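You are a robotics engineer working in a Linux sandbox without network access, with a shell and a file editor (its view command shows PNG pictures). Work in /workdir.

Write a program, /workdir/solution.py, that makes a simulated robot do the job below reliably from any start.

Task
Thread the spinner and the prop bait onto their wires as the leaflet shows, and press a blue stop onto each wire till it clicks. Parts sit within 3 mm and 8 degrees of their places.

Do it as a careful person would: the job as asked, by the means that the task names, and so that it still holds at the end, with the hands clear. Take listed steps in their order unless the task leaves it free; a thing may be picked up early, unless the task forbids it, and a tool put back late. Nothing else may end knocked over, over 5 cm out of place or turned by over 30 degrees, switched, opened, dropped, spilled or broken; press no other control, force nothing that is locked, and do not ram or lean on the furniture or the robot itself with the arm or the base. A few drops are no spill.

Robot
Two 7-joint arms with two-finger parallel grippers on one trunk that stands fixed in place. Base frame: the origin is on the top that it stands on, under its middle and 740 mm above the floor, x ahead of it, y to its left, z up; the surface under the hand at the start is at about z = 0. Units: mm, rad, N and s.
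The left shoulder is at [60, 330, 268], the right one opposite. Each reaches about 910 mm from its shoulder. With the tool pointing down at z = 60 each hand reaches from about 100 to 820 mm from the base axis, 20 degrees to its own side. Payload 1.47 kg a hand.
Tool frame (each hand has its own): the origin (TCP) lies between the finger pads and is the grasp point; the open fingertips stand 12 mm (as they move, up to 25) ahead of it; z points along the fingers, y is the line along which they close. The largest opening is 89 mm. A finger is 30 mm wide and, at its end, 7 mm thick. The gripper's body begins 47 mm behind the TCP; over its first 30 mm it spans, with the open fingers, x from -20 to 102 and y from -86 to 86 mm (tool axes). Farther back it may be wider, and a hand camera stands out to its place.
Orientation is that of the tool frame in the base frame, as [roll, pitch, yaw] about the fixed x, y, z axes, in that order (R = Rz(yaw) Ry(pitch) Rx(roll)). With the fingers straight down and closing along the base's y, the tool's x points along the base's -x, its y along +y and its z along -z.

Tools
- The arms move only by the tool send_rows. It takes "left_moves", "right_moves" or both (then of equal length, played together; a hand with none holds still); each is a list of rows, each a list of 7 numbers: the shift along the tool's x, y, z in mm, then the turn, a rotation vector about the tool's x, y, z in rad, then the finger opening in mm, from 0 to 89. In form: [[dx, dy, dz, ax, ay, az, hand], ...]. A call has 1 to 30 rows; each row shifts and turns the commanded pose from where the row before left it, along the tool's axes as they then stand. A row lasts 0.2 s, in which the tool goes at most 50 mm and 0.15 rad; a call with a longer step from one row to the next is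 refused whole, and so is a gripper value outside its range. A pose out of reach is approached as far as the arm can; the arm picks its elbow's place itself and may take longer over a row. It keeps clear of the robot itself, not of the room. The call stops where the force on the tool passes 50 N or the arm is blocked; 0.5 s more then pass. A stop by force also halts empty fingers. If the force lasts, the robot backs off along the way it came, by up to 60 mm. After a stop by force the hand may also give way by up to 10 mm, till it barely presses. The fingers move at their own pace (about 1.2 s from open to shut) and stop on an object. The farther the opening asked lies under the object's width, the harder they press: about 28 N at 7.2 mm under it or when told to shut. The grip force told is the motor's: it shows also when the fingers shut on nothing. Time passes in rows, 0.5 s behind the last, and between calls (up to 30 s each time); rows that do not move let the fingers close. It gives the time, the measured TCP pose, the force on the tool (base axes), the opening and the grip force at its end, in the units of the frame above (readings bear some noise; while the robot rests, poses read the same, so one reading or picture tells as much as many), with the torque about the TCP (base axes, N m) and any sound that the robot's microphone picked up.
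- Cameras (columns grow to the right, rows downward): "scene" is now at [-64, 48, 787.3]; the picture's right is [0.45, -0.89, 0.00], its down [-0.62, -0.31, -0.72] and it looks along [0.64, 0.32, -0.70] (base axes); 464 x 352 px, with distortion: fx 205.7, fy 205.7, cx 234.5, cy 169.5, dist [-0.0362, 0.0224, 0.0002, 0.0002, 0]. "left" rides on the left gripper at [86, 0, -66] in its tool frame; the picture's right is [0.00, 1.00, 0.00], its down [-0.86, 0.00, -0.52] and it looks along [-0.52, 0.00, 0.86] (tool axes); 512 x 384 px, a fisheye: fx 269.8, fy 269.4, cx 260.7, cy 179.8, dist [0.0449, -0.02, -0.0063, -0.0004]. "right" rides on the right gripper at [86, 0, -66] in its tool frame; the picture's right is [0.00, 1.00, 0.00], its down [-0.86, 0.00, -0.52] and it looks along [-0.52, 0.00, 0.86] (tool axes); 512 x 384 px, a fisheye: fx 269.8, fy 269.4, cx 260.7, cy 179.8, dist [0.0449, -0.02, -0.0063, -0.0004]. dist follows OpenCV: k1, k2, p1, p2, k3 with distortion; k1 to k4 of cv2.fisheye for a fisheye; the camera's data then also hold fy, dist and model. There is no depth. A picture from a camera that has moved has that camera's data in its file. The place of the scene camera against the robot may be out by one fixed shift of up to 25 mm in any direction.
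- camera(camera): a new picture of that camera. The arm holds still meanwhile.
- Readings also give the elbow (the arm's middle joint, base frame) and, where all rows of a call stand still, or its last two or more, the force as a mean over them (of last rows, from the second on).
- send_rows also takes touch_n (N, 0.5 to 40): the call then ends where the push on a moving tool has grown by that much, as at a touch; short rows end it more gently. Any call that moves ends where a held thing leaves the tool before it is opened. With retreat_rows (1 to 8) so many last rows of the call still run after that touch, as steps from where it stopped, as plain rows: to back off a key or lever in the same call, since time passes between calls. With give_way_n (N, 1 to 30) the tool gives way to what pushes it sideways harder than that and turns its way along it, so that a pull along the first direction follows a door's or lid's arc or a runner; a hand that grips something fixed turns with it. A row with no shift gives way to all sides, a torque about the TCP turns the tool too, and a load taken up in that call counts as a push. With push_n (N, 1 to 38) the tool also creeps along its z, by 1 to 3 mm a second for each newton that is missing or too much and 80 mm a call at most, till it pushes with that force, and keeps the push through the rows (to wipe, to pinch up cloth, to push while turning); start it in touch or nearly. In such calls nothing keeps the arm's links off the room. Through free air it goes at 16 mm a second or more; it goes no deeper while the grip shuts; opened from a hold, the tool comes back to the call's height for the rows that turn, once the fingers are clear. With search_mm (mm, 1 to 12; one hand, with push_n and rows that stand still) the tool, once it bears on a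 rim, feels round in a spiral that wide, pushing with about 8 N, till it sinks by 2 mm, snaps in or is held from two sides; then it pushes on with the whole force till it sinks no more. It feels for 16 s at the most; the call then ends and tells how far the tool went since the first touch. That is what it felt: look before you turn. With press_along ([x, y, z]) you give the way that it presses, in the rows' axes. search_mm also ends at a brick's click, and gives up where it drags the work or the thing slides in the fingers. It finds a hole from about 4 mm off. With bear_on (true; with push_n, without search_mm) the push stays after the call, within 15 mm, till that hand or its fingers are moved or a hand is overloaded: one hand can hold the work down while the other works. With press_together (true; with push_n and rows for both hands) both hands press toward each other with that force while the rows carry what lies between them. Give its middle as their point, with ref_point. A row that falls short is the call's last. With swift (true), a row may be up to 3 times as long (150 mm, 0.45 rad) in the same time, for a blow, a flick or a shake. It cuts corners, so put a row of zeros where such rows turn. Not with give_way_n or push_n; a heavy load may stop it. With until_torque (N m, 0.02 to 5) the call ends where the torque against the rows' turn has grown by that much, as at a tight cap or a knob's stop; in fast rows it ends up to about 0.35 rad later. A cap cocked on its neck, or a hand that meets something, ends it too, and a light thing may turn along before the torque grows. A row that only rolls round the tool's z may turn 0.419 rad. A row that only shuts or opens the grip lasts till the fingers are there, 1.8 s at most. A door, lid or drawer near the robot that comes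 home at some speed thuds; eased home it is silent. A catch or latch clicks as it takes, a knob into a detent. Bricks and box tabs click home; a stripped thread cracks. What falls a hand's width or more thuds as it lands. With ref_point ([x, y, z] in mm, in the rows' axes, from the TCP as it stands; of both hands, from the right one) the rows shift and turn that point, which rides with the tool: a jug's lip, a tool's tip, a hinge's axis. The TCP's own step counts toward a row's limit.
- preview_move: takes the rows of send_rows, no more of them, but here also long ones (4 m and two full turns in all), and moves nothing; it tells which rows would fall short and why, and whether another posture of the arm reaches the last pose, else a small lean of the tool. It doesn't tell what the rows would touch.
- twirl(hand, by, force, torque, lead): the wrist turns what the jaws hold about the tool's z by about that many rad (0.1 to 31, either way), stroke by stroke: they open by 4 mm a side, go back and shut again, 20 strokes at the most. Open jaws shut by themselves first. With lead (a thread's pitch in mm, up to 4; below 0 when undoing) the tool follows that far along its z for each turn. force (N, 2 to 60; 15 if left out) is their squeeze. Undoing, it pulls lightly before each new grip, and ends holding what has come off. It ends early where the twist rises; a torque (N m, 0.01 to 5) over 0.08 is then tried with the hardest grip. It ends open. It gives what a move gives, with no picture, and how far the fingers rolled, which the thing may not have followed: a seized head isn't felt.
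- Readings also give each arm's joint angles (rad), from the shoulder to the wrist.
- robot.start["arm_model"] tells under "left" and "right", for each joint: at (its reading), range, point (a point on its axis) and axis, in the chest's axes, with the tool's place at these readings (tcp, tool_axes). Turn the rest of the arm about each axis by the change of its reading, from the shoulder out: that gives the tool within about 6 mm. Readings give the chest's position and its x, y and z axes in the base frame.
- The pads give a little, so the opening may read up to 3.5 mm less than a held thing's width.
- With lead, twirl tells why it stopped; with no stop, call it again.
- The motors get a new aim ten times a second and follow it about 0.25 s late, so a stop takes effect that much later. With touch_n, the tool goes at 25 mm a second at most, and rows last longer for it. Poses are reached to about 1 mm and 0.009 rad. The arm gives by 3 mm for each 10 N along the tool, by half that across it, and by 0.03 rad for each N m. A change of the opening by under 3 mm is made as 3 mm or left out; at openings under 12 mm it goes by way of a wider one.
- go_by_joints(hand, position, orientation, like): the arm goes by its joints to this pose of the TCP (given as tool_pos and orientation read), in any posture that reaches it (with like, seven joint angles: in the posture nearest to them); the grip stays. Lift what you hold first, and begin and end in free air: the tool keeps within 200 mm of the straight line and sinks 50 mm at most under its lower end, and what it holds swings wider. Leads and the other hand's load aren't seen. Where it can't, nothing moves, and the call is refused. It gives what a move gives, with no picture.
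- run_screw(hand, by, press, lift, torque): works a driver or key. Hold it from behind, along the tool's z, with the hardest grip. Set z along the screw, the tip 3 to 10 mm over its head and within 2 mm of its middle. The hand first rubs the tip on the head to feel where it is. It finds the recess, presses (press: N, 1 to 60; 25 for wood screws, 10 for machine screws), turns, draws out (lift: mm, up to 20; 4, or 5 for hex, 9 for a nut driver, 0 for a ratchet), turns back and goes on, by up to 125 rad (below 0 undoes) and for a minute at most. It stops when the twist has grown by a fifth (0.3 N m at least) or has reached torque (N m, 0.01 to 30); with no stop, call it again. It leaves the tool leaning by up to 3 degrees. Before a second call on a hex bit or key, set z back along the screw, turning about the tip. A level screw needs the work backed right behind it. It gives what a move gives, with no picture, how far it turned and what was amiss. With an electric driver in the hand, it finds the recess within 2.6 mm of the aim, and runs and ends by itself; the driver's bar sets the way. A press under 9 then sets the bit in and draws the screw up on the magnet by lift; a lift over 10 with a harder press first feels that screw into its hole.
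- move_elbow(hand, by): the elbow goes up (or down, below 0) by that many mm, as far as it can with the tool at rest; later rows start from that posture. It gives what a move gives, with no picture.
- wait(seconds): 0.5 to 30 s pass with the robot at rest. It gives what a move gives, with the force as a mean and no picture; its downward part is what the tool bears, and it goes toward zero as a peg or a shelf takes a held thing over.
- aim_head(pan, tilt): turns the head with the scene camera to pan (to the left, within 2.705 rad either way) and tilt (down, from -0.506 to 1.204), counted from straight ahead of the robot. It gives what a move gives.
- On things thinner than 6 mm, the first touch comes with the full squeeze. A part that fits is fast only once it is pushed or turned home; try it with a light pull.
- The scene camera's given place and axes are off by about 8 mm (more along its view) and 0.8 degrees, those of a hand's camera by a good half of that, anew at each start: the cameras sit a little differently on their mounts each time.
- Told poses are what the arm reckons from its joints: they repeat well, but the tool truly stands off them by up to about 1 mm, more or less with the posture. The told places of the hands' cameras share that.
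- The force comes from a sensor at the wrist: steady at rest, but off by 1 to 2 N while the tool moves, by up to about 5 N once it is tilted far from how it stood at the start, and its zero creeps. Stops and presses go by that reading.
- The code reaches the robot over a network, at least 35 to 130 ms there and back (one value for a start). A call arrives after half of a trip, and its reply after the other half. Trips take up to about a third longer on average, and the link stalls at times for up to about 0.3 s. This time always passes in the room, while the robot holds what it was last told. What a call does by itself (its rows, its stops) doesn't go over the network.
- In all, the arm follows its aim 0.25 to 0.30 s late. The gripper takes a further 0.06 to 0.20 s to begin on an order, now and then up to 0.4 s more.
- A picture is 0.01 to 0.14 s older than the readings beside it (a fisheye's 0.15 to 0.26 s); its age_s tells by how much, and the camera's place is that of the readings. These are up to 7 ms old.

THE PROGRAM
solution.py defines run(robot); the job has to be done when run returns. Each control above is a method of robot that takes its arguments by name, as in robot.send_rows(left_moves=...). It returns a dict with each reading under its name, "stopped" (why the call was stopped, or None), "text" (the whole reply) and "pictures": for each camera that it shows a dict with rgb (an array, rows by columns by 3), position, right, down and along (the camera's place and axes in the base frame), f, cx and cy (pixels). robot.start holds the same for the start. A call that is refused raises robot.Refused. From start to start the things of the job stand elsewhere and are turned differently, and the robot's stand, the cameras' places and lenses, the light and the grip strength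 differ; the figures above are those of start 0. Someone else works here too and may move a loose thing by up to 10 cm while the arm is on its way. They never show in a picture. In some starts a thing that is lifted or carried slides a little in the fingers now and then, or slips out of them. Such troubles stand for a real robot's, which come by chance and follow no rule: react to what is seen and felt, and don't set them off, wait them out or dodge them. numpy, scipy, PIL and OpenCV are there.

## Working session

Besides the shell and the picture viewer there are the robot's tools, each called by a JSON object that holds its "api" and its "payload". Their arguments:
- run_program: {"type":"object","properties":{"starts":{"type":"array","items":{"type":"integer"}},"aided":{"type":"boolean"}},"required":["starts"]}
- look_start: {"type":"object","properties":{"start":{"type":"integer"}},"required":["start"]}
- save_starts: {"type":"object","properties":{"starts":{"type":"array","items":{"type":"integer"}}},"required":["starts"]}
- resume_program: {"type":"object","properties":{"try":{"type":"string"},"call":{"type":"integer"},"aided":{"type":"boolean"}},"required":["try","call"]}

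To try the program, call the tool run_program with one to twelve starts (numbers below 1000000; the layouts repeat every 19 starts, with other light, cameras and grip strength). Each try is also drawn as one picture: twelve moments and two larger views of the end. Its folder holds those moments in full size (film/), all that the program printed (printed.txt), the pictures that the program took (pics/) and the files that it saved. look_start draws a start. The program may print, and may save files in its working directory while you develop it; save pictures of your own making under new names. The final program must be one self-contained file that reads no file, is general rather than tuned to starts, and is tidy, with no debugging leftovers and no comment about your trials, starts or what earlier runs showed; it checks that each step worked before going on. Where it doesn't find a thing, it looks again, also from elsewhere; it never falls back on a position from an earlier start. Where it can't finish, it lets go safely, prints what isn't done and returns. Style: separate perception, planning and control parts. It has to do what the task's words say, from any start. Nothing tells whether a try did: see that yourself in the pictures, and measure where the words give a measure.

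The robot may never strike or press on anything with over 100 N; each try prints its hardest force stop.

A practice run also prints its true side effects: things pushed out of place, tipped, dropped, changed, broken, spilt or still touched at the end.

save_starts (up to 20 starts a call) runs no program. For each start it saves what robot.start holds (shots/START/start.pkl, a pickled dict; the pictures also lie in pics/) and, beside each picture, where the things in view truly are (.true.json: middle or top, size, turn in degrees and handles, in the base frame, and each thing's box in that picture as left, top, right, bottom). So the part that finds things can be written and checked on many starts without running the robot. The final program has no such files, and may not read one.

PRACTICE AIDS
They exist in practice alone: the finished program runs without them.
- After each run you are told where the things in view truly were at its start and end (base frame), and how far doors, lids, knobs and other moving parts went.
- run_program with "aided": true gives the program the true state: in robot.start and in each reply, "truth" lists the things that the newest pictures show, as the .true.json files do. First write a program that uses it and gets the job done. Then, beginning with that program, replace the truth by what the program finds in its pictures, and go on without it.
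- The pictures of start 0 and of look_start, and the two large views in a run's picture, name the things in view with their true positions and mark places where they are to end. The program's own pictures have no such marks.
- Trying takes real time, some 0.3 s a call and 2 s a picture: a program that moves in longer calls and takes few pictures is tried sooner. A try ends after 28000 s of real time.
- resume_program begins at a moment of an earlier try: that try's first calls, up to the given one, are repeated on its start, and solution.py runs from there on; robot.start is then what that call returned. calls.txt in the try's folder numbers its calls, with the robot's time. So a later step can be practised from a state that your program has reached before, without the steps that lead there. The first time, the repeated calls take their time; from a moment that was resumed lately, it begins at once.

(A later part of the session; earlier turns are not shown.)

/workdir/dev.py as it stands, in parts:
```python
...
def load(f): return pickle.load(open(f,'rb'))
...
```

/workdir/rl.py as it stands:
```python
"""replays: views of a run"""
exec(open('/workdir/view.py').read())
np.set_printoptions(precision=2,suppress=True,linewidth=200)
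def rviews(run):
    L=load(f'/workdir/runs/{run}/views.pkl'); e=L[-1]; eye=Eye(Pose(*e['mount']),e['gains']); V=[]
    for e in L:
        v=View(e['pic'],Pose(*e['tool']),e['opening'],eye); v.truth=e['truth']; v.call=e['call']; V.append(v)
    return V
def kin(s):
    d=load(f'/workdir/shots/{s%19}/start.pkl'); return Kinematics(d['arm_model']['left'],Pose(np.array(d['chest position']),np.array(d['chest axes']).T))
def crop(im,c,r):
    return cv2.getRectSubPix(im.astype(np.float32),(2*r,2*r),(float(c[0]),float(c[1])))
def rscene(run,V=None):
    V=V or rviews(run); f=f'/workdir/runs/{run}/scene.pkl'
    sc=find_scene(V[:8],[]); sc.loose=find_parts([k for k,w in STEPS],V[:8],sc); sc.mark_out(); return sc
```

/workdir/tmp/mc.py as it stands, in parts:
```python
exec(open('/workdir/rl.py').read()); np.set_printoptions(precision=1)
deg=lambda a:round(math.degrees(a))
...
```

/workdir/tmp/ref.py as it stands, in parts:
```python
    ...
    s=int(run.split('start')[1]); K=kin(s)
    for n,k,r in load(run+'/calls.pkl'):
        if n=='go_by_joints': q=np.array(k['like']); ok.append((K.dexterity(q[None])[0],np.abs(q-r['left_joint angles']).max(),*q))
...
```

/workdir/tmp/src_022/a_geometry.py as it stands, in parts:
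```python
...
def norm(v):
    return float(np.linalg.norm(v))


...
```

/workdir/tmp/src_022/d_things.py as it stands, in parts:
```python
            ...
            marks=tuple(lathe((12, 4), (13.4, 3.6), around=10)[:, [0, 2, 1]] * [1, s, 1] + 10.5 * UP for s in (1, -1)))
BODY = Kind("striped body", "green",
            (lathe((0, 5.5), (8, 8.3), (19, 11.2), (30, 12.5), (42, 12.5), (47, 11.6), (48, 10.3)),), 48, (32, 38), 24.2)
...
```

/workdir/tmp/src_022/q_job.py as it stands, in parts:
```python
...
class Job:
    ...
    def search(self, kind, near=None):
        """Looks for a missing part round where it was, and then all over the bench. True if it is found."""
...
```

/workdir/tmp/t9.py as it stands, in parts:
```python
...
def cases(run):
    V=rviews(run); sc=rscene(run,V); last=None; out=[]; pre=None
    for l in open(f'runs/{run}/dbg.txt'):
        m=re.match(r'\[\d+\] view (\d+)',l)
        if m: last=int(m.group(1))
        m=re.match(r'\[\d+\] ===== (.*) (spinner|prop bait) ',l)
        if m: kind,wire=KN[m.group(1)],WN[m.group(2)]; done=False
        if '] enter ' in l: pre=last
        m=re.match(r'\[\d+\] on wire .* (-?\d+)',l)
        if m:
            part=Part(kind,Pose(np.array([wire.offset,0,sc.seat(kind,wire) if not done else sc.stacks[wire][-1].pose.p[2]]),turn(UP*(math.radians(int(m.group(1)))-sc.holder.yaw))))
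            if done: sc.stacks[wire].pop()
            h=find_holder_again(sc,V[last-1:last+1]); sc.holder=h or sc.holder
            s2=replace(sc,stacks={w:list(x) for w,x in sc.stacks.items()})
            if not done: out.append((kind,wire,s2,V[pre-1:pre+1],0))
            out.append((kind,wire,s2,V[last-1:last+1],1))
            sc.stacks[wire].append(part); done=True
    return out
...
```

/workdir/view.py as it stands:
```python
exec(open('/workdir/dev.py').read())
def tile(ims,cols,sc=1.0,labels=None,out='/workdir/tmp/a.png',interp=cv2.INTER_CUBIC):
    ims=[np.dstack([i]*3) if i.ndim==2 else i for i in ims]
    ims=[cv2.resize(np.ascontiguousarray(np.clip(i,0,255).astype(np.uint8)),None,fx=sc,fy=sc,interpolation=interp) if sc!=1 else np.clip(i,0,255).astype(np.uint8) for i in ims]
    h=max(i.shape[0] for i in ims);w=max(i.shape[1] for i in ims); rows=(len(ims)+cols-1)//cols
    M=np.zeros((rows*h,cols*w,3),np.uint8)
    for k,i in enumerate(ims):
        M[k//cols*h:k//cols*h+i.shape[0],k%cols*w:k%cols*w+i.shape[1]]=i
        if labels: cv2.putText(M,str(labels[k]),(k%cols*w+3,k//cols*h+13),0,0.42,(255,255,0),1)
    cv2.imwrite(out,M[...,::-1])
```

{"api": "run_program", "payload": {"starts": [8,10,11,13,16,17,7,12], "aided": true}}

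```text
start 8: the program ran to its end; ended at 2055 s after 1408 calls; force stops 0; side effects: wire clevis03 on the floor; picture: runs/022_start8/film.png
truly, at the start (base frame, mm): wire holder middle [580.0, 369.0, 88.0], turned -135.0 degrees; lure skirt middle [551.0, 541.0, 21.0], turned -172.0 degrees; bullet weight middle [545.0, 448.0, 14.0], turned -77.0 degrees; red bead middle [477.0, 404.0, 7.0], turned -156.0 degrees; spinner blade middle [504.0, 453.0, 6.0], turned -39.0 degrees; white bead middle [587.0, 192.0, 7.0], turned -1.0 degrees; lure propeller middle [421.0, 222.0, 26.0], turned -133.0 degrees; white bead middle [687.0, 443.0, 19.0], turned -21.0 degrees; striped lure body middle [620.0, 275.0, 24.0], turned 164.0 degrees; red bead middle [674.0, 269.0, 7.0], turned 31.0 degrees; lure head middle [693.0, 662.0, 13.0], turned 163.0 degrees; lure propeller middle [467.0, 179.0, 26.0], turned -133.0 degrees; wire stop middle [680.0, 314.0, 7.0], turned 43.0 degrees; wire stop middle [367.0, 151.0, 7.0], turned -122.0 degrees; blue t-shirt middle [241.0, 24.0, 30.0], its own corners (two of the hem, then the upper outer ends) [[345.0, 79.0, 3.0], [204.0, 67.0, 2.0], [205.0, 47.0, 14.0], [321.0, -2.0, 1.0]], the middle of its top edge [176.0, -1.0, 5.0], 19% lying open; lure parts board middle [445.0, 199.0, 14.0], turned -133.0 degrees
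truly, at the end (base frame, mm): wire holder middle [580.0, 369.0, 88.0], turned -135.0 degrees; lure skirt middle [616.0, 404.0, 61.0], turned 108.0 degrees; bullet weight middle [616.0, 405.0, 95.0], turned -76.0 degrees; red bead middle [616.0, 405.0, 116.0], turned 160.0 degrees; white bead middle [545.0, 333.0, 71.0], turned -23.0 degrees; lure propeller middle [545.0, 334.0, 58.0], turned -135.0 degrees; white bead middle [616.0, 405.0, 130.0], turned 153.0 degrees; striped lure body middle [545.0, 334.0, 102.0], turned 52.0 degrees; red bead middle [545.0, 334.0, 133.0], turned 22.0 degrees; lure head middle [545.0, 334.0, 152.0], turned -16.0 degrees; lure propeller middle [545.0, 334.0, 46.0], turned -138.0 degrees; wire stop middle [616.0, 404.0, 162.0], turned 27.0 degrees; wire stop middle [297.0, 101.0, 7.0], turned -97.0 degrees; lure parts board middle [445.0, 199.0, 14.0], turned -133.0 degrees; blue t-shirt middle [241.0, 24.0, 30.0], its own corners (two of the hem, then the upper outer ends) [[345.0, 79.0, 3.0], [204.0, 67.0, 2.0], [205.0, 47.0, 14.0], [321.0, -2.0, 1.0]], the middle of its top edge [176.0, -1.0, 5.0], 19% lying open; lure parts board middle [714.0, 502.0, 21.0], turned -135.0 degrees
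Both lures are threaded, and both stops clicked.

start 10: the program ran to its end; ended at 1517 s after 970 calls; force stops 0; side effects: none; picture: runs/022_start10/film.png
truly, at the start (base frame, mm): wire holder middle [632.0, 328.0, 88.0], turned -133.0 degrees; lure skirt middle [805.0, 376.0, 21.0], turned -56.0 degrees; bullet weight middle [521.0, 414.0, 14.0], turned -116.0 degrees; red bead middle [426.0, 437.0, 7.0], turned 173.0 degrees; spinner blade middle [672.0, 555.0, 18.0], turned -45.0 degrees; white bead middle [538.0, 358.0, 7.0], turned -121.0 degrees; lure propeller middle [419.0, 219.0, 26.0], turned -133.0 degrees; white bead middle [492.0, 487.0, 7.0], turned -152.0 degrees; striped lure body middle [600.0, 187.0, 24.0], turned 26.0 degrees; red bead middle [465.0, 388.0, 7.0], turned 157.0 degrees; lure head middle [564.0, 452.0, 13.0], turned -131.0 degrees; lure propeller middle [465.0, 175.0, 26.0], turned -133.0 degrees; wire stop middle [610.0, 493.0, 7.0], turned 11.0 degrees; wire stop middle [447.0, 328.0, 7.0], turned 166.0 degrees; blue t-shirt middle [241.0, 24.0, 30.0], its own corners (two of the hem, then the upper outer ends) [[345.0, 79.0, 3.0], [204.0, 67.0, 2.0], [205.0, 47.0, 14.0], [321.0, -2.0, 1.0]], the middle of its top edge [176.0, -1.0, 5.0], 19% lying open; lure parts board middle [443.0, 196.0, 14.0], turned -133.0 degrees
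truly, at the end (base frame, mm): wire holder middle [632.0, 328.0, 88.0], turned -133.0 degrees; lure skirt middle [666.0, 364.0, 61.0], turned -144.0 degrees; bullet weight middle [666.0, 365.0, 95.0], turned 178.0 degrees; red bead middle [598.0, 291.0, 73.0], turned 108.0 degrees; spinner blade middle [656.0, 355.0, 121.0], turned -136.0 degrees; white bead middle [598.0, 291.0, 59.0], turned -97.0 degrees; lure propeller middle [599.0, 291.0, 111.0], turned -133.0 degrees; white bead middle [666.0, 365.0, 144.0], turned 78.0 degrees; striped lure body middle [649.0, 206.0, 11.0], turned -35.0 degrees; red bead middle [666.0, 365.0, 116.0], turned 164.0 degrees; lure head middle [598.0, 292.0, 92.0], turned -125.0 degrees; lure propeller middle [598.0, 291.0, 46.0], turned -136.0 degrees; wire stop middle [666.0, 365.0, 162.0], turned -39.0 degrees; wire stop middle [598.0, 291.0, 176.0], turned 168.0 degrees; leaflet middle [778.0, 162.0, 133.0], turned -135.0 degrees; lure parts board middle [443.0, 196.0, 14.0], turned -133.0 degrees
Both lures are threaded, and both stops clicked.

start 11: the program ran to its end; ended at 1773 s after 1141 calls; force stops 0; side effects: none; picture: runs/022_start11/film.png
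truly, at the start (base frame, mm): wire holder middle [569.0, 331.0, 88.0], turned 122.0 degrees; lure skirt middle [547.0, 525.0, 21.0], turned 112.0 degrees; bullet weight middle [695.0, 437.0, 26.0], turned -31.0 degrees; red bead middle [589.0, 443.0, 7.0], turned -161.0 degrees; spinner blade middle [670.0, 517.0, 18.0], turned -14.0 degrees; white bead middle [568.0, 150.0, 7.0], turned -31.0 degrees; lure propeller middle [399.0, 287.0, 26.0], turned -131.0 degrees; white bead middle [408.0, 453.0, 7.0], turned -89.0 degrees; striped lure body middle [622.0, 195.0, 24.0], turned 98.0 degrees; red bead middle [845.0, 405.0, 7.0], turned 84.0 degrees; lure head middle [480.0, 445.0, 13.0], turned -64.0 degrees; lure propeller middle [447.0, 246.0, 26.0], turned -131.0 degrees; wire stop middle [582.0, 614.0, 7.0], turned -117.0 degrees; wire stop middle [432.0, 125.0, 7.0], turned 62.0 degrees; lure parts board middle [424.0, 265.0, 14.0], turned -131.0 degrees; blue t-shirt middle [241.0, 24.0, 30.0], its own corners (two of the hem, then the upper outer ends) [[345.0, 79.0, 3.0], [204.0, 67.0, 2.0], [205.0, 47.0, 14.0], [321.0, -2.0, 1.0]], the middle of its top edge [176.0, -1.0, 5.0], 19% lying open
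truly, at the end (base frame, mm): wire holder middle [569.0, 331.0, 88.0], turned 122.0 degrees; lure skirt middle [596.0, 289.0, 61.0], turned 113.0 degrees; bullet weight middle [595.0, 288.0, 95.0], turned -33.0 degrees; red bead middle [596.0, 288.0, 116.0], turned -153.0 degrees; spinner blade middle [588.0, 300.0, 121.0], turned 124.0 degrees; white bead middle [543.0, 374.0, 59.0], turned 25.0 degrees; lure propeller middle [412.0, 371.0, 6.0], turned 133.0 degrees; white bead middle [596.0, 289.0, 144.0], turned -96.0 degrees; striped lure body middle [543.0, 374.0, 90.0], turned 114.0 degrees; red bead middle [543.0, 374.0, 121.0], turned -104.0 degrees; lure head middle [543.0, 373.0, 140.0], turned -58.0 degrees; lure propeller middle [543.0, 374.0, 46.0], turned 121.0 degrees; wire stop middle [543.0, 374.0, 176.0], turned 33.0 degrees; wire stop middle [595.0, 288.0, 162.0], turned 124.0 degrees; lure parts board middle [424.0, 265.0, 14.0], turned -131.0 degrees; lure parts board middle [707.0, 507.0, 21.0], turned -132.0 degrees
Both lures are threaded, and both stops clicked.

start 13: the program ran to its end; ended at 1973 s after 1306 calls; force stops 0; side effects: none; picture: runs/022_start13/film.png
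truly, at the start (base frame, mm): wire holder middle [618.0, 332.0, 88.0], turned -146.0 degrees; lure skirt middle [585.0, 483.0, 21.0], turned -93.0 degrees; bullet weight middle [629.0, 614.0, 14.0], turned 135.0 degrees; red bead middle [515.0, 72.0, 7.0], turned 33.0 degrees; spinner blade middle [530.0, 529.0, 6.0], turned 85.0 degrees; white bead middle [501.0, 361.0, 7.0], turned 47.0 degrees; lure propeller middle [390.0, 254.0, 26.0], turned -125.0 degrees; white bead middle [671.0, 232.0, 7.0], turned 66.0 degrees; striped lure body middle [369.0, 337.0, 36.0], turned 54.0 degrees; red bead middle [438.0, 408.0, 7.0], turned 64.0 degrees; lure head middle [837.0, 415.0, 13.0], turned 47.0 degrees; lure propeller middle [441.0, 219.0, 26.0], turned -125.0 degrees; wire stop middle [537.0, 373.0, 7.0], turned 155.0 degrees; wire stop middle [413.0, 308.0, 19.0], turned 169.0 degrees; blue t-shirt middle [241.0, 24.0, 30.0], its own corners (two of the hem, then the upper outer ends) [[345.0, 79.0, 3.0], [204.0, 67.0, 2.0], [205.0, 47.0, 14.0], [321.0, -2.0, 1.0]], the middle of its top edge [176.0, -1.0, 5.0], 19% lying open; lure parts board middle [417.0, 236.0, 14.0], turned -125.0 degrees
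truly, at the end (base frame, mm): wire holder middle [621.0, 329.0, 88.0], turned -145.0 degrees; lure skirt middle [661.0, 358.0, 61.0], turned -137.0 degrees; bullet weight middle [662.0, 358.0, 95.0], turned 171.0 degrees; red bead middle [662.0, 358.0, 116.0], turned 6.0 degrees; spinner blade middle [651.0, 350.0, 120.0], turned -145.0 degrees; white bead middle [580.0, 300.0, 59.0], turned 37.0 degrees; lure propeller middle [581.0, 300.0, 159.0], turned 35.0 degrees; white bead middle [662.0, 358.0, 144.0], turned -9.0 degrees; striped lure body middle [580.0, 300.0, 90.0], turned -6.0 degrees; red bead middle [580.0, 301.0, 121.0], turned 22.0 degrees; lure head middle [581.0, 300.0, 140.0], turned 32.0 degrees; lure propeller middle [580.0, 300.0, 46.0], turned 33.0 degrees; wire stop middle [580.0, 300.0, 176.0], turned 176.0 degrees; wire stop middle [662.0, 358.0, 162.0], turned -165.0 degrees; leaflet middle [777.0, 163.0, 133.0], turned -135.0 degrees; lure parts board middle [417.0, 236.0, 14.0], turned -125.0 degrees
Both lures are threaded, and both stops clicked.

start 16: the program ran to its end; ended at 3112 s after 2073 calls; force stops 0; side effects: none; picture: runs/022_start16/film.png
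truly, at the start (base frame, mm): wire holder middle [602.0, 399.0, 88.0], turned 125.0 degrees; lure skirt middle [750.0, 648.0, 21.0], turned 109.0 degrees; bullet weight middle [707.0, 619.0, 14.0], turned 135.0 degrees; red bead middle [469.0, 486.0, 7.0], turned -36.0 degrees; spinner blade middle [588.0, 615.0, 6.0], turned 33.0 degrees; white bead middle [313.0, 201.0, 7.0], turned -125.0 degrees; lure propeller middle [406.0, 270.0, 26.0], turned -144.0 degrees; striped lure body middle [618.0, 192.0, 24.0], turned -158.0 degrees; red bead middle [496.0, 469.0, 7.0], turned 110.0 degrees; lure head middle [760.0, 582.0, 13.0], turned -62.0 degrees; lure propeller middle [443.0, 219.0, 26.0], turned -144.0 degrees; wire stop middle [346.0, 392.0, 7.0], turned -45.0 degrees; blue t-shirt middle [241.0, 24.0, 30.0], its own corners (two of the hem, then the upper outer ends) [[345.0, 79.0, 3.0], [204.0, 67.0, 2.0], [205.0, 47.0, 14.0], [321.0, -2.0, 1.0]], the middle of its top edge [176.0, -1.0, 5.0], 19% lying open; lure parts board middle [426.0, 243.0, 14.0], turned -144.0 degrees; lure parts board middle [714.0, 502.0, 21.0], turned -135.0 degrees
truly, at the end (base frame, mm): wire holder middle [602.0, 399.0, 88.0], turned 125.0 degrees; lure skirt middle [630.0, 358.0, 61.0], turned 180.0 degrees; bullet weight middle [631.0, 358.0, 95.0], turned 149.0 degrees; red bead middle [573.0, 440.0, 121.0], turned -40.0 degrees; spinner blade middle [623.0, 369.0, 121.0], turned 125.0 degrees; white bead middle [631.0, 358.0, 144.0], turned -118.0 degrees; lure propeller middle [479.0, 332.0, 6.0], turned -115.0 degrees; white bead middle [574.0, 440.0, 59.0], turned 57.0 degrees; striped lure body middle [573.0, 440.0, 90.0], turned 167.0 degrees; red bead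 middle [631.0, 358.0, 116.0], turned 73.0 degrees; lure head middle [809.0, 651.0, 23.0], turned -129.0 degrees; lure propeller middle [574.0, 440.0, 46.0], turned 126.0 degrees; wire stop middle [631.0, 358.0, 162.0], turned 141.0 degrees; wire stop middle [573.0, 440.0, 176.0], turned 4.0 degrees; lure parts board middle [714.0, 502.0, 21.0], turned -135.0 degrees; lure parts board middle [425.0, 242.0, 14.0], turned -144.0 degrees
Both lures are threaded, and both stops clicked.

start 17: the program ran to its end; ended at 4230 s after 2779 calls; force stops 0; side effects: wire bullet01 on the floor; wire prop10 on the floor; picture: runs/022_start17/film.png
truly, at the start (base frame, mm): wire holder middle [612.0, 357.0, 88.0], turned 44.0 degrees; lure skirt middle [819.0, 549.0, 21.0], turned 35.0 degrees; bullet weight middle [633.0, 562.0, 26.0], turned 174.0 degrees; red bead middle [431.0, 362.0, 7.0], turned 87.0 degrees; spinner blade middle [552.0, 475.0, 6.0], turned 101.0 degrees; white bead middle [500.0, 514.0, 7.0], turned -180.0 degrees; lure propeller middle [414.0, 235.0, 26.0], turned -141.0 degrees; white bead middle [638.0, 239.0, 7.0], turned 83.0 degrees; striped lure body middle [378.0, 386.0, 24.0], turned 94.0 degrees; red bead middle [736.0, 346.0, 7.0], turned 36.0 degrees; lure head middle [470.0, 462.0, 13.0], turned -38.0 degrees; lure propeller middle [454.0, 186.0, 26.0], turned -141.0 degrees; wire stop middle [646.0, 298.0, 7.0], turned -139.0 degrees; wire stop middle [493.0, 46.0, 7.0], turned -75.0 degrees; lure parts board middle [435.0, 209.0, 14.0], turned -141.0 degrees; blue t-shirt middle [241.0, 24.0, 30.0], its own corners (two of the hem, then the upper outer ends) [[345.0, 79.0, 3.0], [204.0, 67.0, 2.0],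 [205.0, 47.0, 14.0], [321.0, -2.0, 1.0]], the middle of its top edge [176.0, -1.0, 5.0], 19% lying open
truly, at the end (base frame, mm): wire holder middle [612.0, 357.0, 88.0], turned 43.0 degrees; lure skirt middle [406.0, 178.0, 21.0], turned -36.0 degrees; red bead middle [576.0, 323.0, 47.0], turned 81.0 degrees; spinner blade middle [585.0, 331.0, 52.0], turned 44.0 degrees; white bead middle [648.0, 391.0, 59.0], turned 139.0 degrees; white bead middle [652.0, 208.0, 7.0], turned -20.0 degrees; striped lure body middle [649.0, 392.0, 90.0], turned 125.0 degrees; red bead middle [648.0, 391.0, 121.0], turned -146.0 degrees; lure head middle [649.0, 391.0, 140.0], turned 39.0 degrees; lure propeller middle [648.0, 391.0, 46.0], turned -146.0 degrees; wire stop middle [648.0, 391.0, 176.0], turned 81.0 degrees; wire stop middle [576.0, 322.0, 162.0], turned -32.0 degrees; lure parts board middle [721.0, 502.0, 21.0], turned -130.0 degrees; leaflet middle [764.0, 172.0, 133.0], turned -135.0 degrees; lure parts board middle [435.0, 209.0, 14.0], turned -141.0 degrees; long spacer middle [917.0, 562.0, 37.0], turned -135.0 degrees
Both lures are threaded, and both stops clicked.

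start 7: the program ran to its end; ended at 2238 s after 1431 calls; force stops 0; side effects: wire clevis03 on the floor; picture: runs/022_start7/film.png
truly, at the start (base frame, mm): wire holder middle [644.0, 282.0, 88.0], turned -143.0 degrees; lure skirt middle [886.0, 525.0, 14.0], turned 127.0 degrees; bullet weight middle [673.0, 518.0, 26.0], turned 86.0 degrees; red bead middle [567.0, 358.0, 7.0], turned -68.0 degrees; spinner blade middle [620.0, 646.0, 6.0], turned 152.0 degrees; white bead middle [594.0, 437.0, 7.0], turned 144.0 degrees; lure propeller middle [382.0, 267.0, 26.0], turned -144.0 degrees; white bead middle [748.0, 650.0, 7.0], turned -2.0 degrees; striped lure body middle [505.0, 308.0, 24.0], turned -173.0 degrees; red bead middle [430.0, 458.0, 7.0], turned 166.0 degrees; lure head middle [749.0, 439.0, 25.0], turned -167.0 degrees; lure propeller middle [419.0, 216.0, 26.0], turned -144.0 degrees; wire stop middle [792.0, 491.0, 19.0], turned 33.0 degrees; wire stop middle [450.0, 363.0, 7.0], turned -172.0 degrees; blue t-shirt middle [241.0, 24.0, 30.0], its own corners (two of the hem, then the upper outer ends) [[345.0, 79.0, 3.0], [204.0, 67.0, 2.0], [205.0, 47.0, 14.0], [321.0, -2.0, 1.0]], the middle of its top edge [176.0, -1.0, 5.0], 19% lying open; lure parts board middle [402.0, 240.0, 14.0], turned -144.0 degrees
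truly, at the end (base frame, mm): wire holder middle [644.0, 282.0, 88.0], turned -143.0 degrees; lure skirt middle [514.0, 525.0, 9.0], turned 90.0 degrees; bullet weight middle [684.0, 312.0, 54.0], turned 28.0 degrees; red bead middle [684.0, 312.0, 74.0], turned -69.0 degrees; white bead middle [603.0, 251.0, 59.0], turned 157.0 degrees; lure propeller middle [604.0, 252.0, 159.0], turned -142.0 degrees; white bead middle [684.0, 312.0, 88.0], turned -55.0 degrees; striped lure body middle [604.0, 252.0, 90.0], turned -168.0 degrees; red bead middle [604.0, 252.0, 121.0], turned 145.0 degrees; lure head middle [604.0, 252.0, 140.0], turned -140.0 degrees; lure propeller middle [603.0, 252.0, 46.0], turned -143.0 degrees; wire stop middle [604.0, 252.0, 176.0], turned -4.0 degrees; wire stop middle [684.0, 312.0, 162.0], turned 178.0 degrees; leaflet middle [777.0, 163.0, 133.0], turned -135.0 degrees; lure parts board middle [402.0, 240.0, 14.0], turned -144.0 degrees; lure parts board middle [750.0, 519.0, 21.0], turned -134.0 degrees
Both lures are threaded, and both stops clicked.

start 12: the program ran to its end; ended at 2120 s after 1455 calls; force stops 0; side effects: none; picture: runs/022_start12/film.png
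truly, at the start (base frame, mm): wire holder middle [619.0, 322.0, 88.0], turned -135.0 degrees; lure skirt middle [559.0, 503.0, 21.0], turned 50.0 degrees; bullet weight middle [759.0, 583.0, 14.0], turned -58.0 degrees; red bead middle [528.0, 428.0, 7.0], turned 173.0 degrees; spinner blade middle [547.0, 354.0, 6.0], turned 54.0 degrees; white bead middle [395.0, 169.0, 19.0], turned -61.0 degrees; lure propeller middle [395.0, 272.0, 26.0], turned -146.0 degrees; white bead middle [867.0, 425.0, 7.0], turned 25.0 degrees; striped lure body middle [340.0, 319.0, 36.0], turned 59.0 degrees; red bead middle [494.0, 543.0, 7.0], turned -154.0 degrees; lure head middle [640.0, 217.0, 13.0], turned 175.0 degrees; lure propeller middle [429.0, 220.0, 26.0], turned -146.0 degrees; wire stop middle [751.0, 383.0, 19.0], turned -174.0 degrees; wire stop middle [327.0, 220.0, 6.0], turned -178.0 degrees; blue t-shirt middle [241.0, 24.0, 30.0], its own corners (two of the hem, then the upper outer ends) [[345.0, 79.0, 3.0], [204.0, 67.0, 2.0], [205.0, 47.0, 14.0], [321.0, -2.0, 1.0]], the middle of its top edge [176.0, -1.0, 5.0], 19% lying open; lure parts board middle [413.0, 245.0, 14.0], turned -146.0 degrees
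truly, at the end (base frame, mm): wire holder middle [619.0, 322.0, 88.0], turned -135.0 degrees; lure skirt middle [654.0, 358.0, 61.0], turned -18.0 degrees; bullet weight middle [654.0, 358.0, 95.0], turned -85.0 degrees; red bead middle [583.0, 286.0, 121.0], turned 59.0 degrees; spinner blade middle [542.0, 383.0, 5.0], turned -70.0 degrees; white bead middle [584.0, 286.0, 59.0], turned -180.0 degrees; lure propeller middle [415.0, 291.0, 18.0], turned -76.0 degrees; white bead middle [654.0, 358.0, 130.0], turned 146.0 degrees; striped lure body middle [584.0, 286.0, 90.0], turned 80.0 degrees; red bead middle [654.0, 357.0, 116.0], turned 171.0 degrees; lure head middle [583.0, 287.0, 140.0], turned -134.0 degrees; lure propeller middle [584.0, 286.0, 46.0], turned -135.0 degrees; wire stop middle [583.0, 286.0, 176.0], turned -179.0 degrees; wire stop middle [654.0, 357.0, 162.0], turned -78.0 degrees; leaflet middle [777.0, 163.0, 133.0], turned -135.0 degrees; lure parts board middle [413.0, 245.0, 14.0], turned -146.0 degrees
Both lures are threaded, and both stops clicked.
```

```bash
cd /workdir && head -1 runs/022_start8/dbg.txt && cat > tmp/drops.py <<'EOF'
"""for each drop: where it was let go, where the part came to rest, how the step ended"""
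exec(open('/workdir/rl.py').read()); import re
NAME={'propeller':'lure propeller','skirt':'lure skirt','striped body':'striped lure body','head':'lure head','stop':'wire stop'}
for run in sys.argv[1:]:
    L=open(f'runs/{run}/dbg.txt').read().split('\n'); VV=load(f'runs/{run}/views.pkl'); steps=[i for i,l in enumerate(L) if '=====' in l]+[len(L)]
    for a,b in zip(steps,steps[1:]):
        blk=L[a:b]; name=re.search(r'===== (.*) (spinner|prop bait) [\d.]+$',blk[0]).group(1); out=[]; inj=False
        for i,l in enumerate(blk):
            if 'INJECT' in l: inj=True
            if 'SLIPPED' in l:
                p=np.array(re.search(r'SLIPPED \S+ \[(.*?)\]',l).group(1).split(),float); call=int(l[1:l.index(']')])
                before=[t for v in VV if v['call']<call for t in v['truth'] or [] if t['name']==NAME.get(name,name)][-12:]
                vs=[v for v in VV if v['call']>call][:11]; T=[t for v in vs for t in v['truth'] or [] if t['name']==NAME.get(name,name) and t['centre'][2]<42 and all(norm(np.subtract(t['centre'],u['centre']))>2 for u in before)]
                t=T[0] if T else None
                out.append(f"{'inj' if inj else 'NAT'}@{call} {p.round().astype(int).tolist()}->"+(f"{np.round(t['centre']).astype(int).tolist()} d={round(norm((np.array(t['centre'])-p)[:2]))} tilt {t.get('tilt')}" if t else '?')); inj=False
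        f=[l for l in blk if 'FAILED' in l]
        if out or f: print(run[4:],name,'|',' ; '.join(out),'|',f[0][f[0].index('FAILED')+12:][:90] if f else 'ok',b-a)
EOF
python -c "
import pickle;print(pickle.load(open('runs/022_start8/views.pkl','rb'))[1]['truth'][1])"; python tmp/drops.py 022_start{7,8,10,11,12,13,16,17}
```

```text
[0] /workdir/runs/022_start8
{'name': 'lure skirt', 'centre': [551.0, 541.0, 21.0], 'size': [26.0, 23.0, 42.0], 'yaw': -172.0, 'tilt': 0, 'foot_top_z': [0.0, 42.0]}
start7 propeller | inj@46 [416, 214, 269]->? | ok 44
start7 skirt |  | skirt Unfinished('the part could not be brought onto its wire') 220
start7 red bead | inj@885 [558, 357, 270]->[579, 404, 7] d=51 tilt 87 | ok 58
start7 red bead | inj@1010 [424, 454, 270]->? | ok 43
start7 spinner blade | inj@1086 [638, 635, 270]->[993, 982, -734] d=497 tilt 23 | spinner blade Unfinished('the hand finds no way to take the part') 23
start7 propeller | inj@1194 [510, 247, 270]->[516, 251, 6] d=7 tilt 0 | ok 45
start7 stop | inj@1352 [676, 404, 270]->[687, 573, 19] d=170 tilt 0 | ok 69
start8 propeller | inj@54 [541, 333, 222]->? | ok 141
start8 skirt | inj@226 [545, 534, 270]->[644, 278, 9] d=275 tilt 99 | ok 97
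start8 striped body | NAT@576 [478, 327, 227]->[581, 225, 12] d=145 tilt 88 | ok 89
start8 spinner blade | inj@773 [488, 468, 270]->[234, 844, -735] d=454 tilt 136 | spinner blade Unfinished('the part was not found') 115
start8 white bead | inj@1028 [558, 413, 270]->[695, 327, 7] d=162 tilt 87 | ok 52
start8 propeller |  | propeller Unfinished('the part was not found') 44
start8 stop | inj@1262 [423, 282, 271]->[297, 101, 7] d=220 tilt 0 | stop Unfinished('the part was not found') 95
start10 propeller | inj@50 [528, 290, 222]->[530, 292, 6] d=3 tilt 0 | ok 63
start10 bullet weight | inj@260 [574, 373, 221]->[581, 377, 14] d=8 tilt 0 | ok 48
start10 striped body |  | striped body Unfinished('the part could neither be threaded nor set down') 41
start10 spinner blade | inj@421 [615, 457, 270]->[816, 381, 5] d=215 tilt 136 | ok 91
start10 white bead | inj@690 [547, 360, 270]->[625, 414, 7] d=95 tilt 180 | ok 52
start10 propeller | inj@772 [582, 200, 222]->[588, 206, 6] d=8 tilt 0 | ok 49
start11 propeller | inj@51 [444, 343, 270]->[412, 371, 6] d=43 tilt 99 | ok 44
start11 red bead | inj@319 [837, 406, 271]->[653, 321, 7] d=203 tilt 93 | ok 58
start11 spinner blade | inj@442 [647, 525, 270]->[595, 558, 16] d=61 tilt 143 | ok 67
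start11 propeller |  | propeller Unfinished('the part was not found') 44
start11 stop | inj@778 [564, 491, 271]->[737, 584, 6] d=197 tilt 84 | ok 66
start11 stop | NAT@960 [504, 503, 160]->[577, 564, 6] d=95 tilt 90 | ok 134
start12 propeller | inj@47 [388, 268, 270]->[373, 319, 18] d=53 tilt 180 | ok 45
start12 white bead | inj@157 [425, 222, 270]->[295, 123, 7] d=163 tilt 93 ; NAT@283 [469, 469, 49]->[483, 419, 7] d=52 tilt 87 | ok 115
start12 bullet weight | NAT@406 [752, 581, 67]->? | ok 33
start12 red bead | inj@557 [519, 426, 65]->[535, 446, 7] d=25 tilt 87 | ok 108
start12 spinner blade | inj@781 [644, 363, 198]->? | spinner blade Unfinished('the part was not found') 131
start12 propeller |  | propeller Unfinished('the part was not found') 44
start12 stop | inj@1237 [745, 387, 271]->[907, 477, 6] d=185 tilt 90 | ok 78
start12 stop | inj@1378 [836, 475, 270]->[914, 505, 7] d=83 tilt 0 | ok 74
start13 propeller | inj@47 [474, 267, 270]->[587, 215, 6] d=124 tilt 0 | ok 50
start13 white bead | inj@185 [530, 226, 222]->[582, 242, 7] d=55 tilt 87 | ok 70
start13 striped body | inj@377 [364, 343, 270]->[393, 375, 12] d=43 tilt 88 | ok 59
start13 spinner blade | inj@575 [541, 485, 270]->[580, 370, 10] d=121 tilt 90 | ok 161
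start16 propeller | inj@48 [470, 275, 270]->[423, 230, 18] d=65 tilt 0 | ok 44
start16 skirt | inj@134 [702, 588, 270]->[665, 649, 15] d=71 tilt 82 ; NAT@378 [544, 339, 191]->[467, 327, 11] d=78 tilt 94 | ok 220
start16 striped body | inj@839 [569, 437, 242]->[632, 627, 16] d=200 tilt 100 | ok 69
start16 red bead | inj@986 [623, 361, 202]->[589, 127, 7] d=236 tilt 90 | ok 24
start16 red bead | NAT@1024 [567, 434, 223]->[589, 127, 7] d=308 tilt 90 | ok 67
start16 spinner blade | inj@1227 [631, 357, 235]->[557, 288, 5] d=101 tilt 136 | ok 92
start16 head | inj@1403 [644, 528, 270]->[809, 651, 23] d=206 tilt 100 | head Unfinished('the part was not found') 111
start16 white bead | inj@1559 [364, 253, 271]->[326, 248, 7] d=38 tilt 87 | ok 96
start16 propeller | inj@1788 [485, 398, 270]->[477, 391, 6] d=10 tilt 80 | propeller Unfinished('the part could neither be threaded nor set down') 50
start17 propeller | inj@55 [665, 304, 223]->[668, 305, 6] d=3 tilt 0 | ok 49
start17 skirt | inj@135 [484, 318, 246]->[400, 181, 21] d=160 tilt 99 | skirt Unfinished('the part could not be brought onto its wire') 207
start17 white bead | inj@723 [630, 236, 271]->[652, 208, 7] d=36 tilt 180 | ok 51
start17 bullet weight | inj@810 [593, 502, 270]->[471, 423, -733] d=145 tilt 90 | bullet weight Unfinished('the part was not found') 156
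start17 red bead | inj@1048 [737, 347, 271]->[718, 359, 7] d=23 tilt 93 | ok 67
start17 red bead | inj@1216 [507, 404, 320]->[506, 264, 7] d=141 tilt 93 | ok 67
start17 spinner blade | inj@1354 [569, 326, 176]->? | ok 68
start17 head | inj@1464 [462, 461, 269]->[520, 291, 11] d=180 tilt 100 | ok 594
start17 white bead |  | white bead Unfinished('the hand finds no way to take the part') 11
start17 propeller | inj@2466 [408, 229, 269]->[209, 424, -734] d=278 tilt 180 | propeller Unfinished('the hand finds no way to take the part') 57
```

```bash
cd /workdir && cat > tmp/nat.py <<'EOF'
exec(open('/workdir/rl.py').read()); import re
tot=0
for run in sorted(glob.glob('runs/02*_start*')):
    if not os.path.exists(run+'/calls.pkl'): continue
    L=open(f'{run}/dbg.txt').read().split('\n'); C=load(f'{run}/calls.pkl'); c0=None; inj=False; n=0; out=[]
    for l in L:
        if not l.startswith('['): continue
        call=int(l[1:l.index(']')])
        if '=====' in l: name=l.split('===== ')[1][:12]
        if '] closed' in l: c0=call; inj=False; n+=1
        if 'INJECT' in l: inj=True
        if 'SLIPPED' in l and not inj:
            a,b=C[c0-1][2],C[call-1][2]; out.append(f"   {name} after {b['time']-a['time']:.1f}s calls {call-c0} {C[call-1][0]} z {b['left_tool_pos'][2]:.0f} from {norm(np.subtract(a['left_tool_pos'],b['left_tool_pos'])[:2]):.0f} op {b['left_opening']}")
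    print(run,n,'lifts'); print('\n'.join(out)) if out else 0
EOF
python tmp/nat.py
```

```text
runs/020_start3 0 lifts
runs/021_start0 13 lifts
runs/021_start1 15 lifts
   stop spinner after 4.8s calls 3 send_rows z 270 from 1 op 0.0
   stop prop ba after 6.9s calls 4 go_by_joints z 270 from 8 op 0.0
runs/021_start12 23 lifts
   stop prop ba after 32.1s calls 27 go_by_joints z 272 from 218 op 0.0
   stop prop ba after 124.0s calls 105 send_rows z 271 from 164 op 0.0
   stop prop ba after 58.4s calls 52 go_by_joints z 271 from 149 op 0.0
runs/021_start4 16 lifts
   red bead pro after 6.7s calls 4 go_by_joints z 270 from 243 op 0.0
runs/021_start6 15 lifts
   striped body after 4.6s calls 3 send_rows z 228 from 1 op 0.0
runs/021_start7 1 lifts
runs/022_start10 20 lifts
runs/022_start11 19 lifts
   stop prop ba after 4.0s calls 3 send_rows z 160 from 1 op 0.0
runs/022_start12 20 lifts
   white bead p after 14.0s calls 10 send_rows z 49 from 379 op 0.0
   bullet weigh after 1.6s calls 1 send_rows z 67 from 0 op 0.0
runs/022_start13 21 lifts
runs/022_start16 26 lifts
   skirt spinne after 4.2s calls 3 send_rows z 191 from 1 op 0.0
   red bead pro after 11.1s calls 9 send_rows z 223 from 114 op 0.0
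runs/022_start17 25 lifts
runs/022_start7 19 lifts
runs/022_start8 17 lifts
   striped body after 16.6s calls 12 send_rows z 227 from 115 op 0.0
```

```bash
cd /workdir && cat > tmp/blk.sh <<'EOF'
#!/bin/bash
# blk.sh RUN stepnumber(1..) [maxlines]
awk -v n=$2 '/=====/{k++} k==n' runs/$1/dbg.txt | grep -vE "^\[[0-9]+\] (view|support|posture drift|settled|  feel|holder \[ ?-?0\.)" | cut -c1-${4:-190} | head -${3:-60}
EOF
chmod +x tmp/blk.sh; tmp/blk.sh 022_start10 5; echo; tmp/blk.sh 022_start7 2 60
```

```text
[310] ===== striped body prop bait 507.6
[310] grasp [600.6 187.4  24. ] az -15 lean 46 Lt 46 pad [-7.5  0.  17.4] z 32  op 38.2 [-1.  -0.3  1.3  2.3  1.1  0.2 -0.9]
[318] again striped body [601.1 186.8  25. ] [-0.  0.  1.] 1.08 [0.93] 2
[322] closed 25.0 [-0.4  0.1 -0.1]
[324] in hand -0.4 score 222 next 215
[324] thread plan -27 120 66.0 [-0.2 -0.3  0.   2.4  1.1  0.6 -1.5]
[325] REFUSED go_by_joints it found no way there; nothing moved
[325] refused [621. 318. 270.] [-0.5 -0.1  0.5  2.3  1.3  0.2 -1.6] [-0.9  0.4  1.5  2.   2.  -0.6 -2.1]
[325] REFUSED go_by_joints it found no way there; nothing moved
[325] refused [573.2 280.  320. ] [-0.6 -0.4  0.7  2.4  1.2  0.3 -1.3] [-0.9  0.4  1.5  2.   2.  -0.6 -2.1]
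[325] REFUSED go_by_joints it found no way there; nothing moved
[325] refused [562.8 325.5 320. ] [-0.4 -0.4  0.4  2.4  1.1  0.4 -1.4] [-0.9  0.4  1.5  2.   2.  -0.6 -2.1]
[325] thread plan -27 120 66.0 [-0.  -0.3 -0.2  2.4  1.   0.5 -1.4]
[326] REFUSED go_by_joints it found no way there; nothing moved
[326] refused [552.3 371.  270. ] [-0.  -0.3 -0.2  2.4  1.   0.5 -1.4] [-1.   0.4  1.5  1.8  2.1 -0.6 -2.5]
[326] thread plan -12 135 66.0 [-1.2 -0.7  0.9  2.5  1.5  0.8 -1.4]
[326] REFUSED go_by_joints it found no way there; nothing moved
[326] refused [565.1 316.1 286.7] [-1.  -0.5  1.   2.5  1.8  0.4 -1.8] [-1.   0.4  1.5  1.8  2.1 -0.6 -2.5]
[326] REFUSED go_by_joints it found no way there; nothing moved
[326] refused [533.2 356.5 270. ] [-1.2 -0.7  0.9  2.5  1.5  0.8 -1.4] [-1.   0.4  1.5  1.8  2.1 -0.6 -2.5]
[326] thread plan -27 120 66.0 [-0.8 -0.3  0.5  2.4  1.2  0.7 -1.6]
[326] REFUSED go_by_joints it found no way there; nothing moved
[326] refused [552.3 371.  270. ] [-0.8 -0.3  0.5  2.4  1.2  0.7 -1.6] [-1.   0.4  1.5  1.8  2.1 -0.6 -2.5]
[326] REFUSED go_by_joints it found no way there; nothing moved
[326] refused [554.3 348.1 320. ] [-0.7 -0.5  0.8  2.5  1.1  0.1 -0.9] [-1.   0.4  1.5  1.8  2.1 -0.6 -2.5]
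[326] REFUSED go_by_joints it found no way there; nothing moved
[326] refused [554.3 348.1 380. ] [-0.9 -0.7  0.8  2.4  1.1  0.4 -0.8] [-1.   0.4  1.5  1.8  2.1 -0.6 -2.5]
[327] REFUSED go_by_joints it found no way there; nothing moved
[327] refused [629.3 302.6 380. ] [-1.1 -0.4  1.1  2.2  1.1  0.2 -0.9] [-1.   0.3  1.5  1.8  2.1 -0.6 -2.4]
[327] FAILED STEP striped body Unfinished('the part could neither be threaded nor set down')
[327] REFUSED go_by_joints it found no way there; nothing moved
[327] refused [585.1 328.8 380. ] [-0.9 -0.6  0.9  2.4  1.4  0.2 -1.2] [-1.   0.3  1.5  1.8  2.1 -0.6 -2.4]
[327] REFUSED go_by_joints it found no way there; nothing moved
[327] refused [595.1 338.8 450. ] [-1.1 -0.7  0.9  2.2  1.   0.6 -0.7] [-1.   0.3  1.5  1.8  2.1 -0.6 -2.4]
[327] no route [-0.9 -0.6  0.9  2.6  1.   0.2 -0.6] [-1.   0.3  1.5  1.8  2.1 -0.6 -2.4]
[328] heard thud

[103] ===== skirt spinner 167.1
[103] no grasp [887.6 527.8  13.3] [0.8 0.6 0. ]
[121] again skirt [887.2 527.3  13.3] [0.8 0.6 0.2] 1.27 [0.89] 4
[121] grasp [887.2 527.3  15.9] az 7 lean 48 Lt 122 pad [-4.   0.  16.9] z 19 SHIFT op 48.84400025727547 [-0.3  0.9  0.2  1.   0.   0.4 -0.2]
[128] again skirt [887.  527.3  13.3] [0.8 0.6 0.2] 1.28 [0.91] 6
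[132] closed 16.4 [-0.3 -0.4  0.5]
[134] in hand 1.6 score 52 next 40
[143] set down [521.2 525.3  12.5] [ 0.9  0.5 -0. ]
[145] no grasp [521.2 525.3  12.5] [ 0.9  0.5 -0. ]
[180] again skirt [519.5 523.5   9.1] [ 1.   0.1 -0.2] 1.3 [0.89] 6
[180] grasp [519.5 523.5  10.2] az 8 lean -9 Lt 90 pad [-4.   0.  21.9] z 36  op 28.4 [-0.2  0.3 -0.2  1.5  0.   1.5 -0.3]
[188] again skirt [519.2 523.5   9.5] [ 1.   0.1 -0.1] 1.29 [0.89] 8
[194] MISSED 8.0
[196] no grasp [519.2 523.5  10.6] [ 1.   0.1 -0.1]
[237] again skirt [508.2 522.5  -0.7] [-0.1 -0.  -1. ] 0.52 [0.78] 6
[237] again skirt [519.4 523.8   9.3] [ 1.   0.1 -0.2] 1.29 [0.89] 6
[237] grasp [519.4 523.8  10.4] az 8 lean -9 Lt 90 pad [-9.4  0.  22.2] z 36  op 28.4 [-0.2  0.3 -0.2  1.5  0.   1.5 -0.3]
[245] again skirt [519.2 523.8   9.6] [ 1.   0.1 -0.1] 1.28 [0.9] 8
[251] MISSED 9.1
[253] no grasp [519.2 523.8  10.6] [ 1.   0.1 -0.1]
[289] again skirt [519.5 524.8   9.4] [ 1.   0.1 -0.2] 1.29 [0.89] 6
[289] grasp [519.5 524.8  10.3] az 7 lean -9 Lt 90 pad [-4.   0.  21.7] z 36  op 28.4 [-0.2  0.3 -0.2  1.5  0.   1.5 -0.3]
[297] again skirt [519.4 524.8   9.6] [ 1.   0.1 -0.1] 1.29 [0.89] 8
[303] MISSED 6.6
[305] no grasp [519.4 524.8  10.5] [ 1.   0.1 -0.1]
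[341] again skirt [519.  524.4   8.9] [ 1.   0.1 -0.2] 1.29 [0.88] 6
[341] grasp [519.  524.4  10.3] az 7 lean -9 Lt 90 pad [-4.   0.  21.8] z 36  op 28.4 [-0.2  0.3 -0.2  1.5  0.   1.5 -0.3]
[349] again skirt [518.7 524.5   9.3] [ 1.   0.1 -0.1] 1.28 [0.88] 8
[353] MISSED 8.0
[355] no grasp [518.7 524.5  10.7] [ 1.   0.1 -0.1]
[396] again skirt [518.2 524.8   9.2] [ 1.   0.1 -0.2] 1.29 [0.89] 6
[396] grasp [518.2 524.8  10.3] az 7 lean -9 Lt 90 pad [-9.4  0.  22.2] z 36  op 28.4 [-0.2  0.3 -0.2  1.5  0.   1.5 -0.3]
[404] again skirt [518.3 523.1  10.2] [ 1.  -0.  -0.1] 1.23 [0.85] 8
[404] grasp [518.3 523.1  11.2] az -3 lean 6 Lt 100 pad [-12.2   0.   22.2] z 36  op 28.4 [-0.1 -0.  -0.2  2.  -0.3  1.  -0.2]
[411] again skirt [518.1 525.    9.4] [ 1.   0.1 -0.1] 1.29 [0.9] 10
[411] grasp [518.1 525.   10.6] az 7 lean -7 Lt 90 pad [-8.7  0.  20.9] z 36  op 28.4 [-0.2  0.3 -0.2  1.6  0.   1.4 -0.3]
[418] again skirt [518.  525.    9.5] [ 1.   0.1 -0.1] 1.29 [0.9] 12
[422] MISSED 8.8
[424] no grasp [518.  525.   10.8] [ 1.   0.1 -0.1]
[460] again skirt [518.3 525.3   9.2] [ 1.   0.1 -0.2] 1.3 [0.89] 6
[460] grasp [518.3 525.3  10.2] az 7 lean -9 Lt 90 pad [-4.  0. 22.] z 36  op 28.4 [-0.2  0.3 -0.2  1.5 -0.   1.5 -0.3]
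[468] again skirt [518.1 525.3   9.5] [ 1.   0.1 -0.1] 1.29 [0.88] 8
[472] MISSED 6.3
[474] no grasp [518.1 525.3  10.5] [ 1.   0.1 -0.1]
[510] again skirt [517.5 525.8   8.8] [ 1.   0.1 -0.2] 1.29 [0.88] 6
[510] grasp [517.5 525.8  10.3] az 7 lean -9 Lt 90 pad [-4.   0.  21.5] z 36  op 28.4 [-0.2  0.3 -0.2  1.6 -0.   1.5 -0.3]
[518] again skirt [517.2 525.7   9.3] [ 1.   0.1 -0.1] 1.28 [0.9] 8
[522] MISSED 8.8
[524] no grasp [517.2 525.7  10.7] [ 1.   0.1 -0.1]
[565] again skirt [517.1 527.4   9.2] [ 1.   0.1 -0.2] 1.29 [0.89] 6
[565] grasp [517.1 527.4  10.3] az 6 lean -9 Lt 90 pad [-4.   0.  21.7] z 36  op 28.4 [-0.2  0.3 -0.2  1.5 -0.   1.5 -0.3]
[573] again skirt [516.9 527.3   9.5] [ 1.   0.1 -0.1] 1.28 [0.89] 8
[579] MISSED 8.8
[581] no grasp [516.9 527.3  10.6] [ 1.   0.1 -0.1]
[617] again skirt [517.2 527.4   9.3] [ 1.   0.1 -0.2] 1.29 [0.88] 6
[617] grasp [517.2 527.4  10.3] az 7 lean -9 Lt 90 pad [-4.   0.  21.8] z 36  op 28.4 [-0.2  0.3 -0.2  1.5 -0.   1.5 -0.3]
[625] again skirt [517.  527.5   9.6] [ 1.   0.1 -0.1] 1.28 [0.89] 8
[629] MISSED 9.1
[631] no grasp [517.  527.5  10.6] [ 1.   0.1 -0.1]
[672] again skirt [517.3 527.9   9.4] [ 1.   0.1 -0.2] 1.29 [0.89] 6
```

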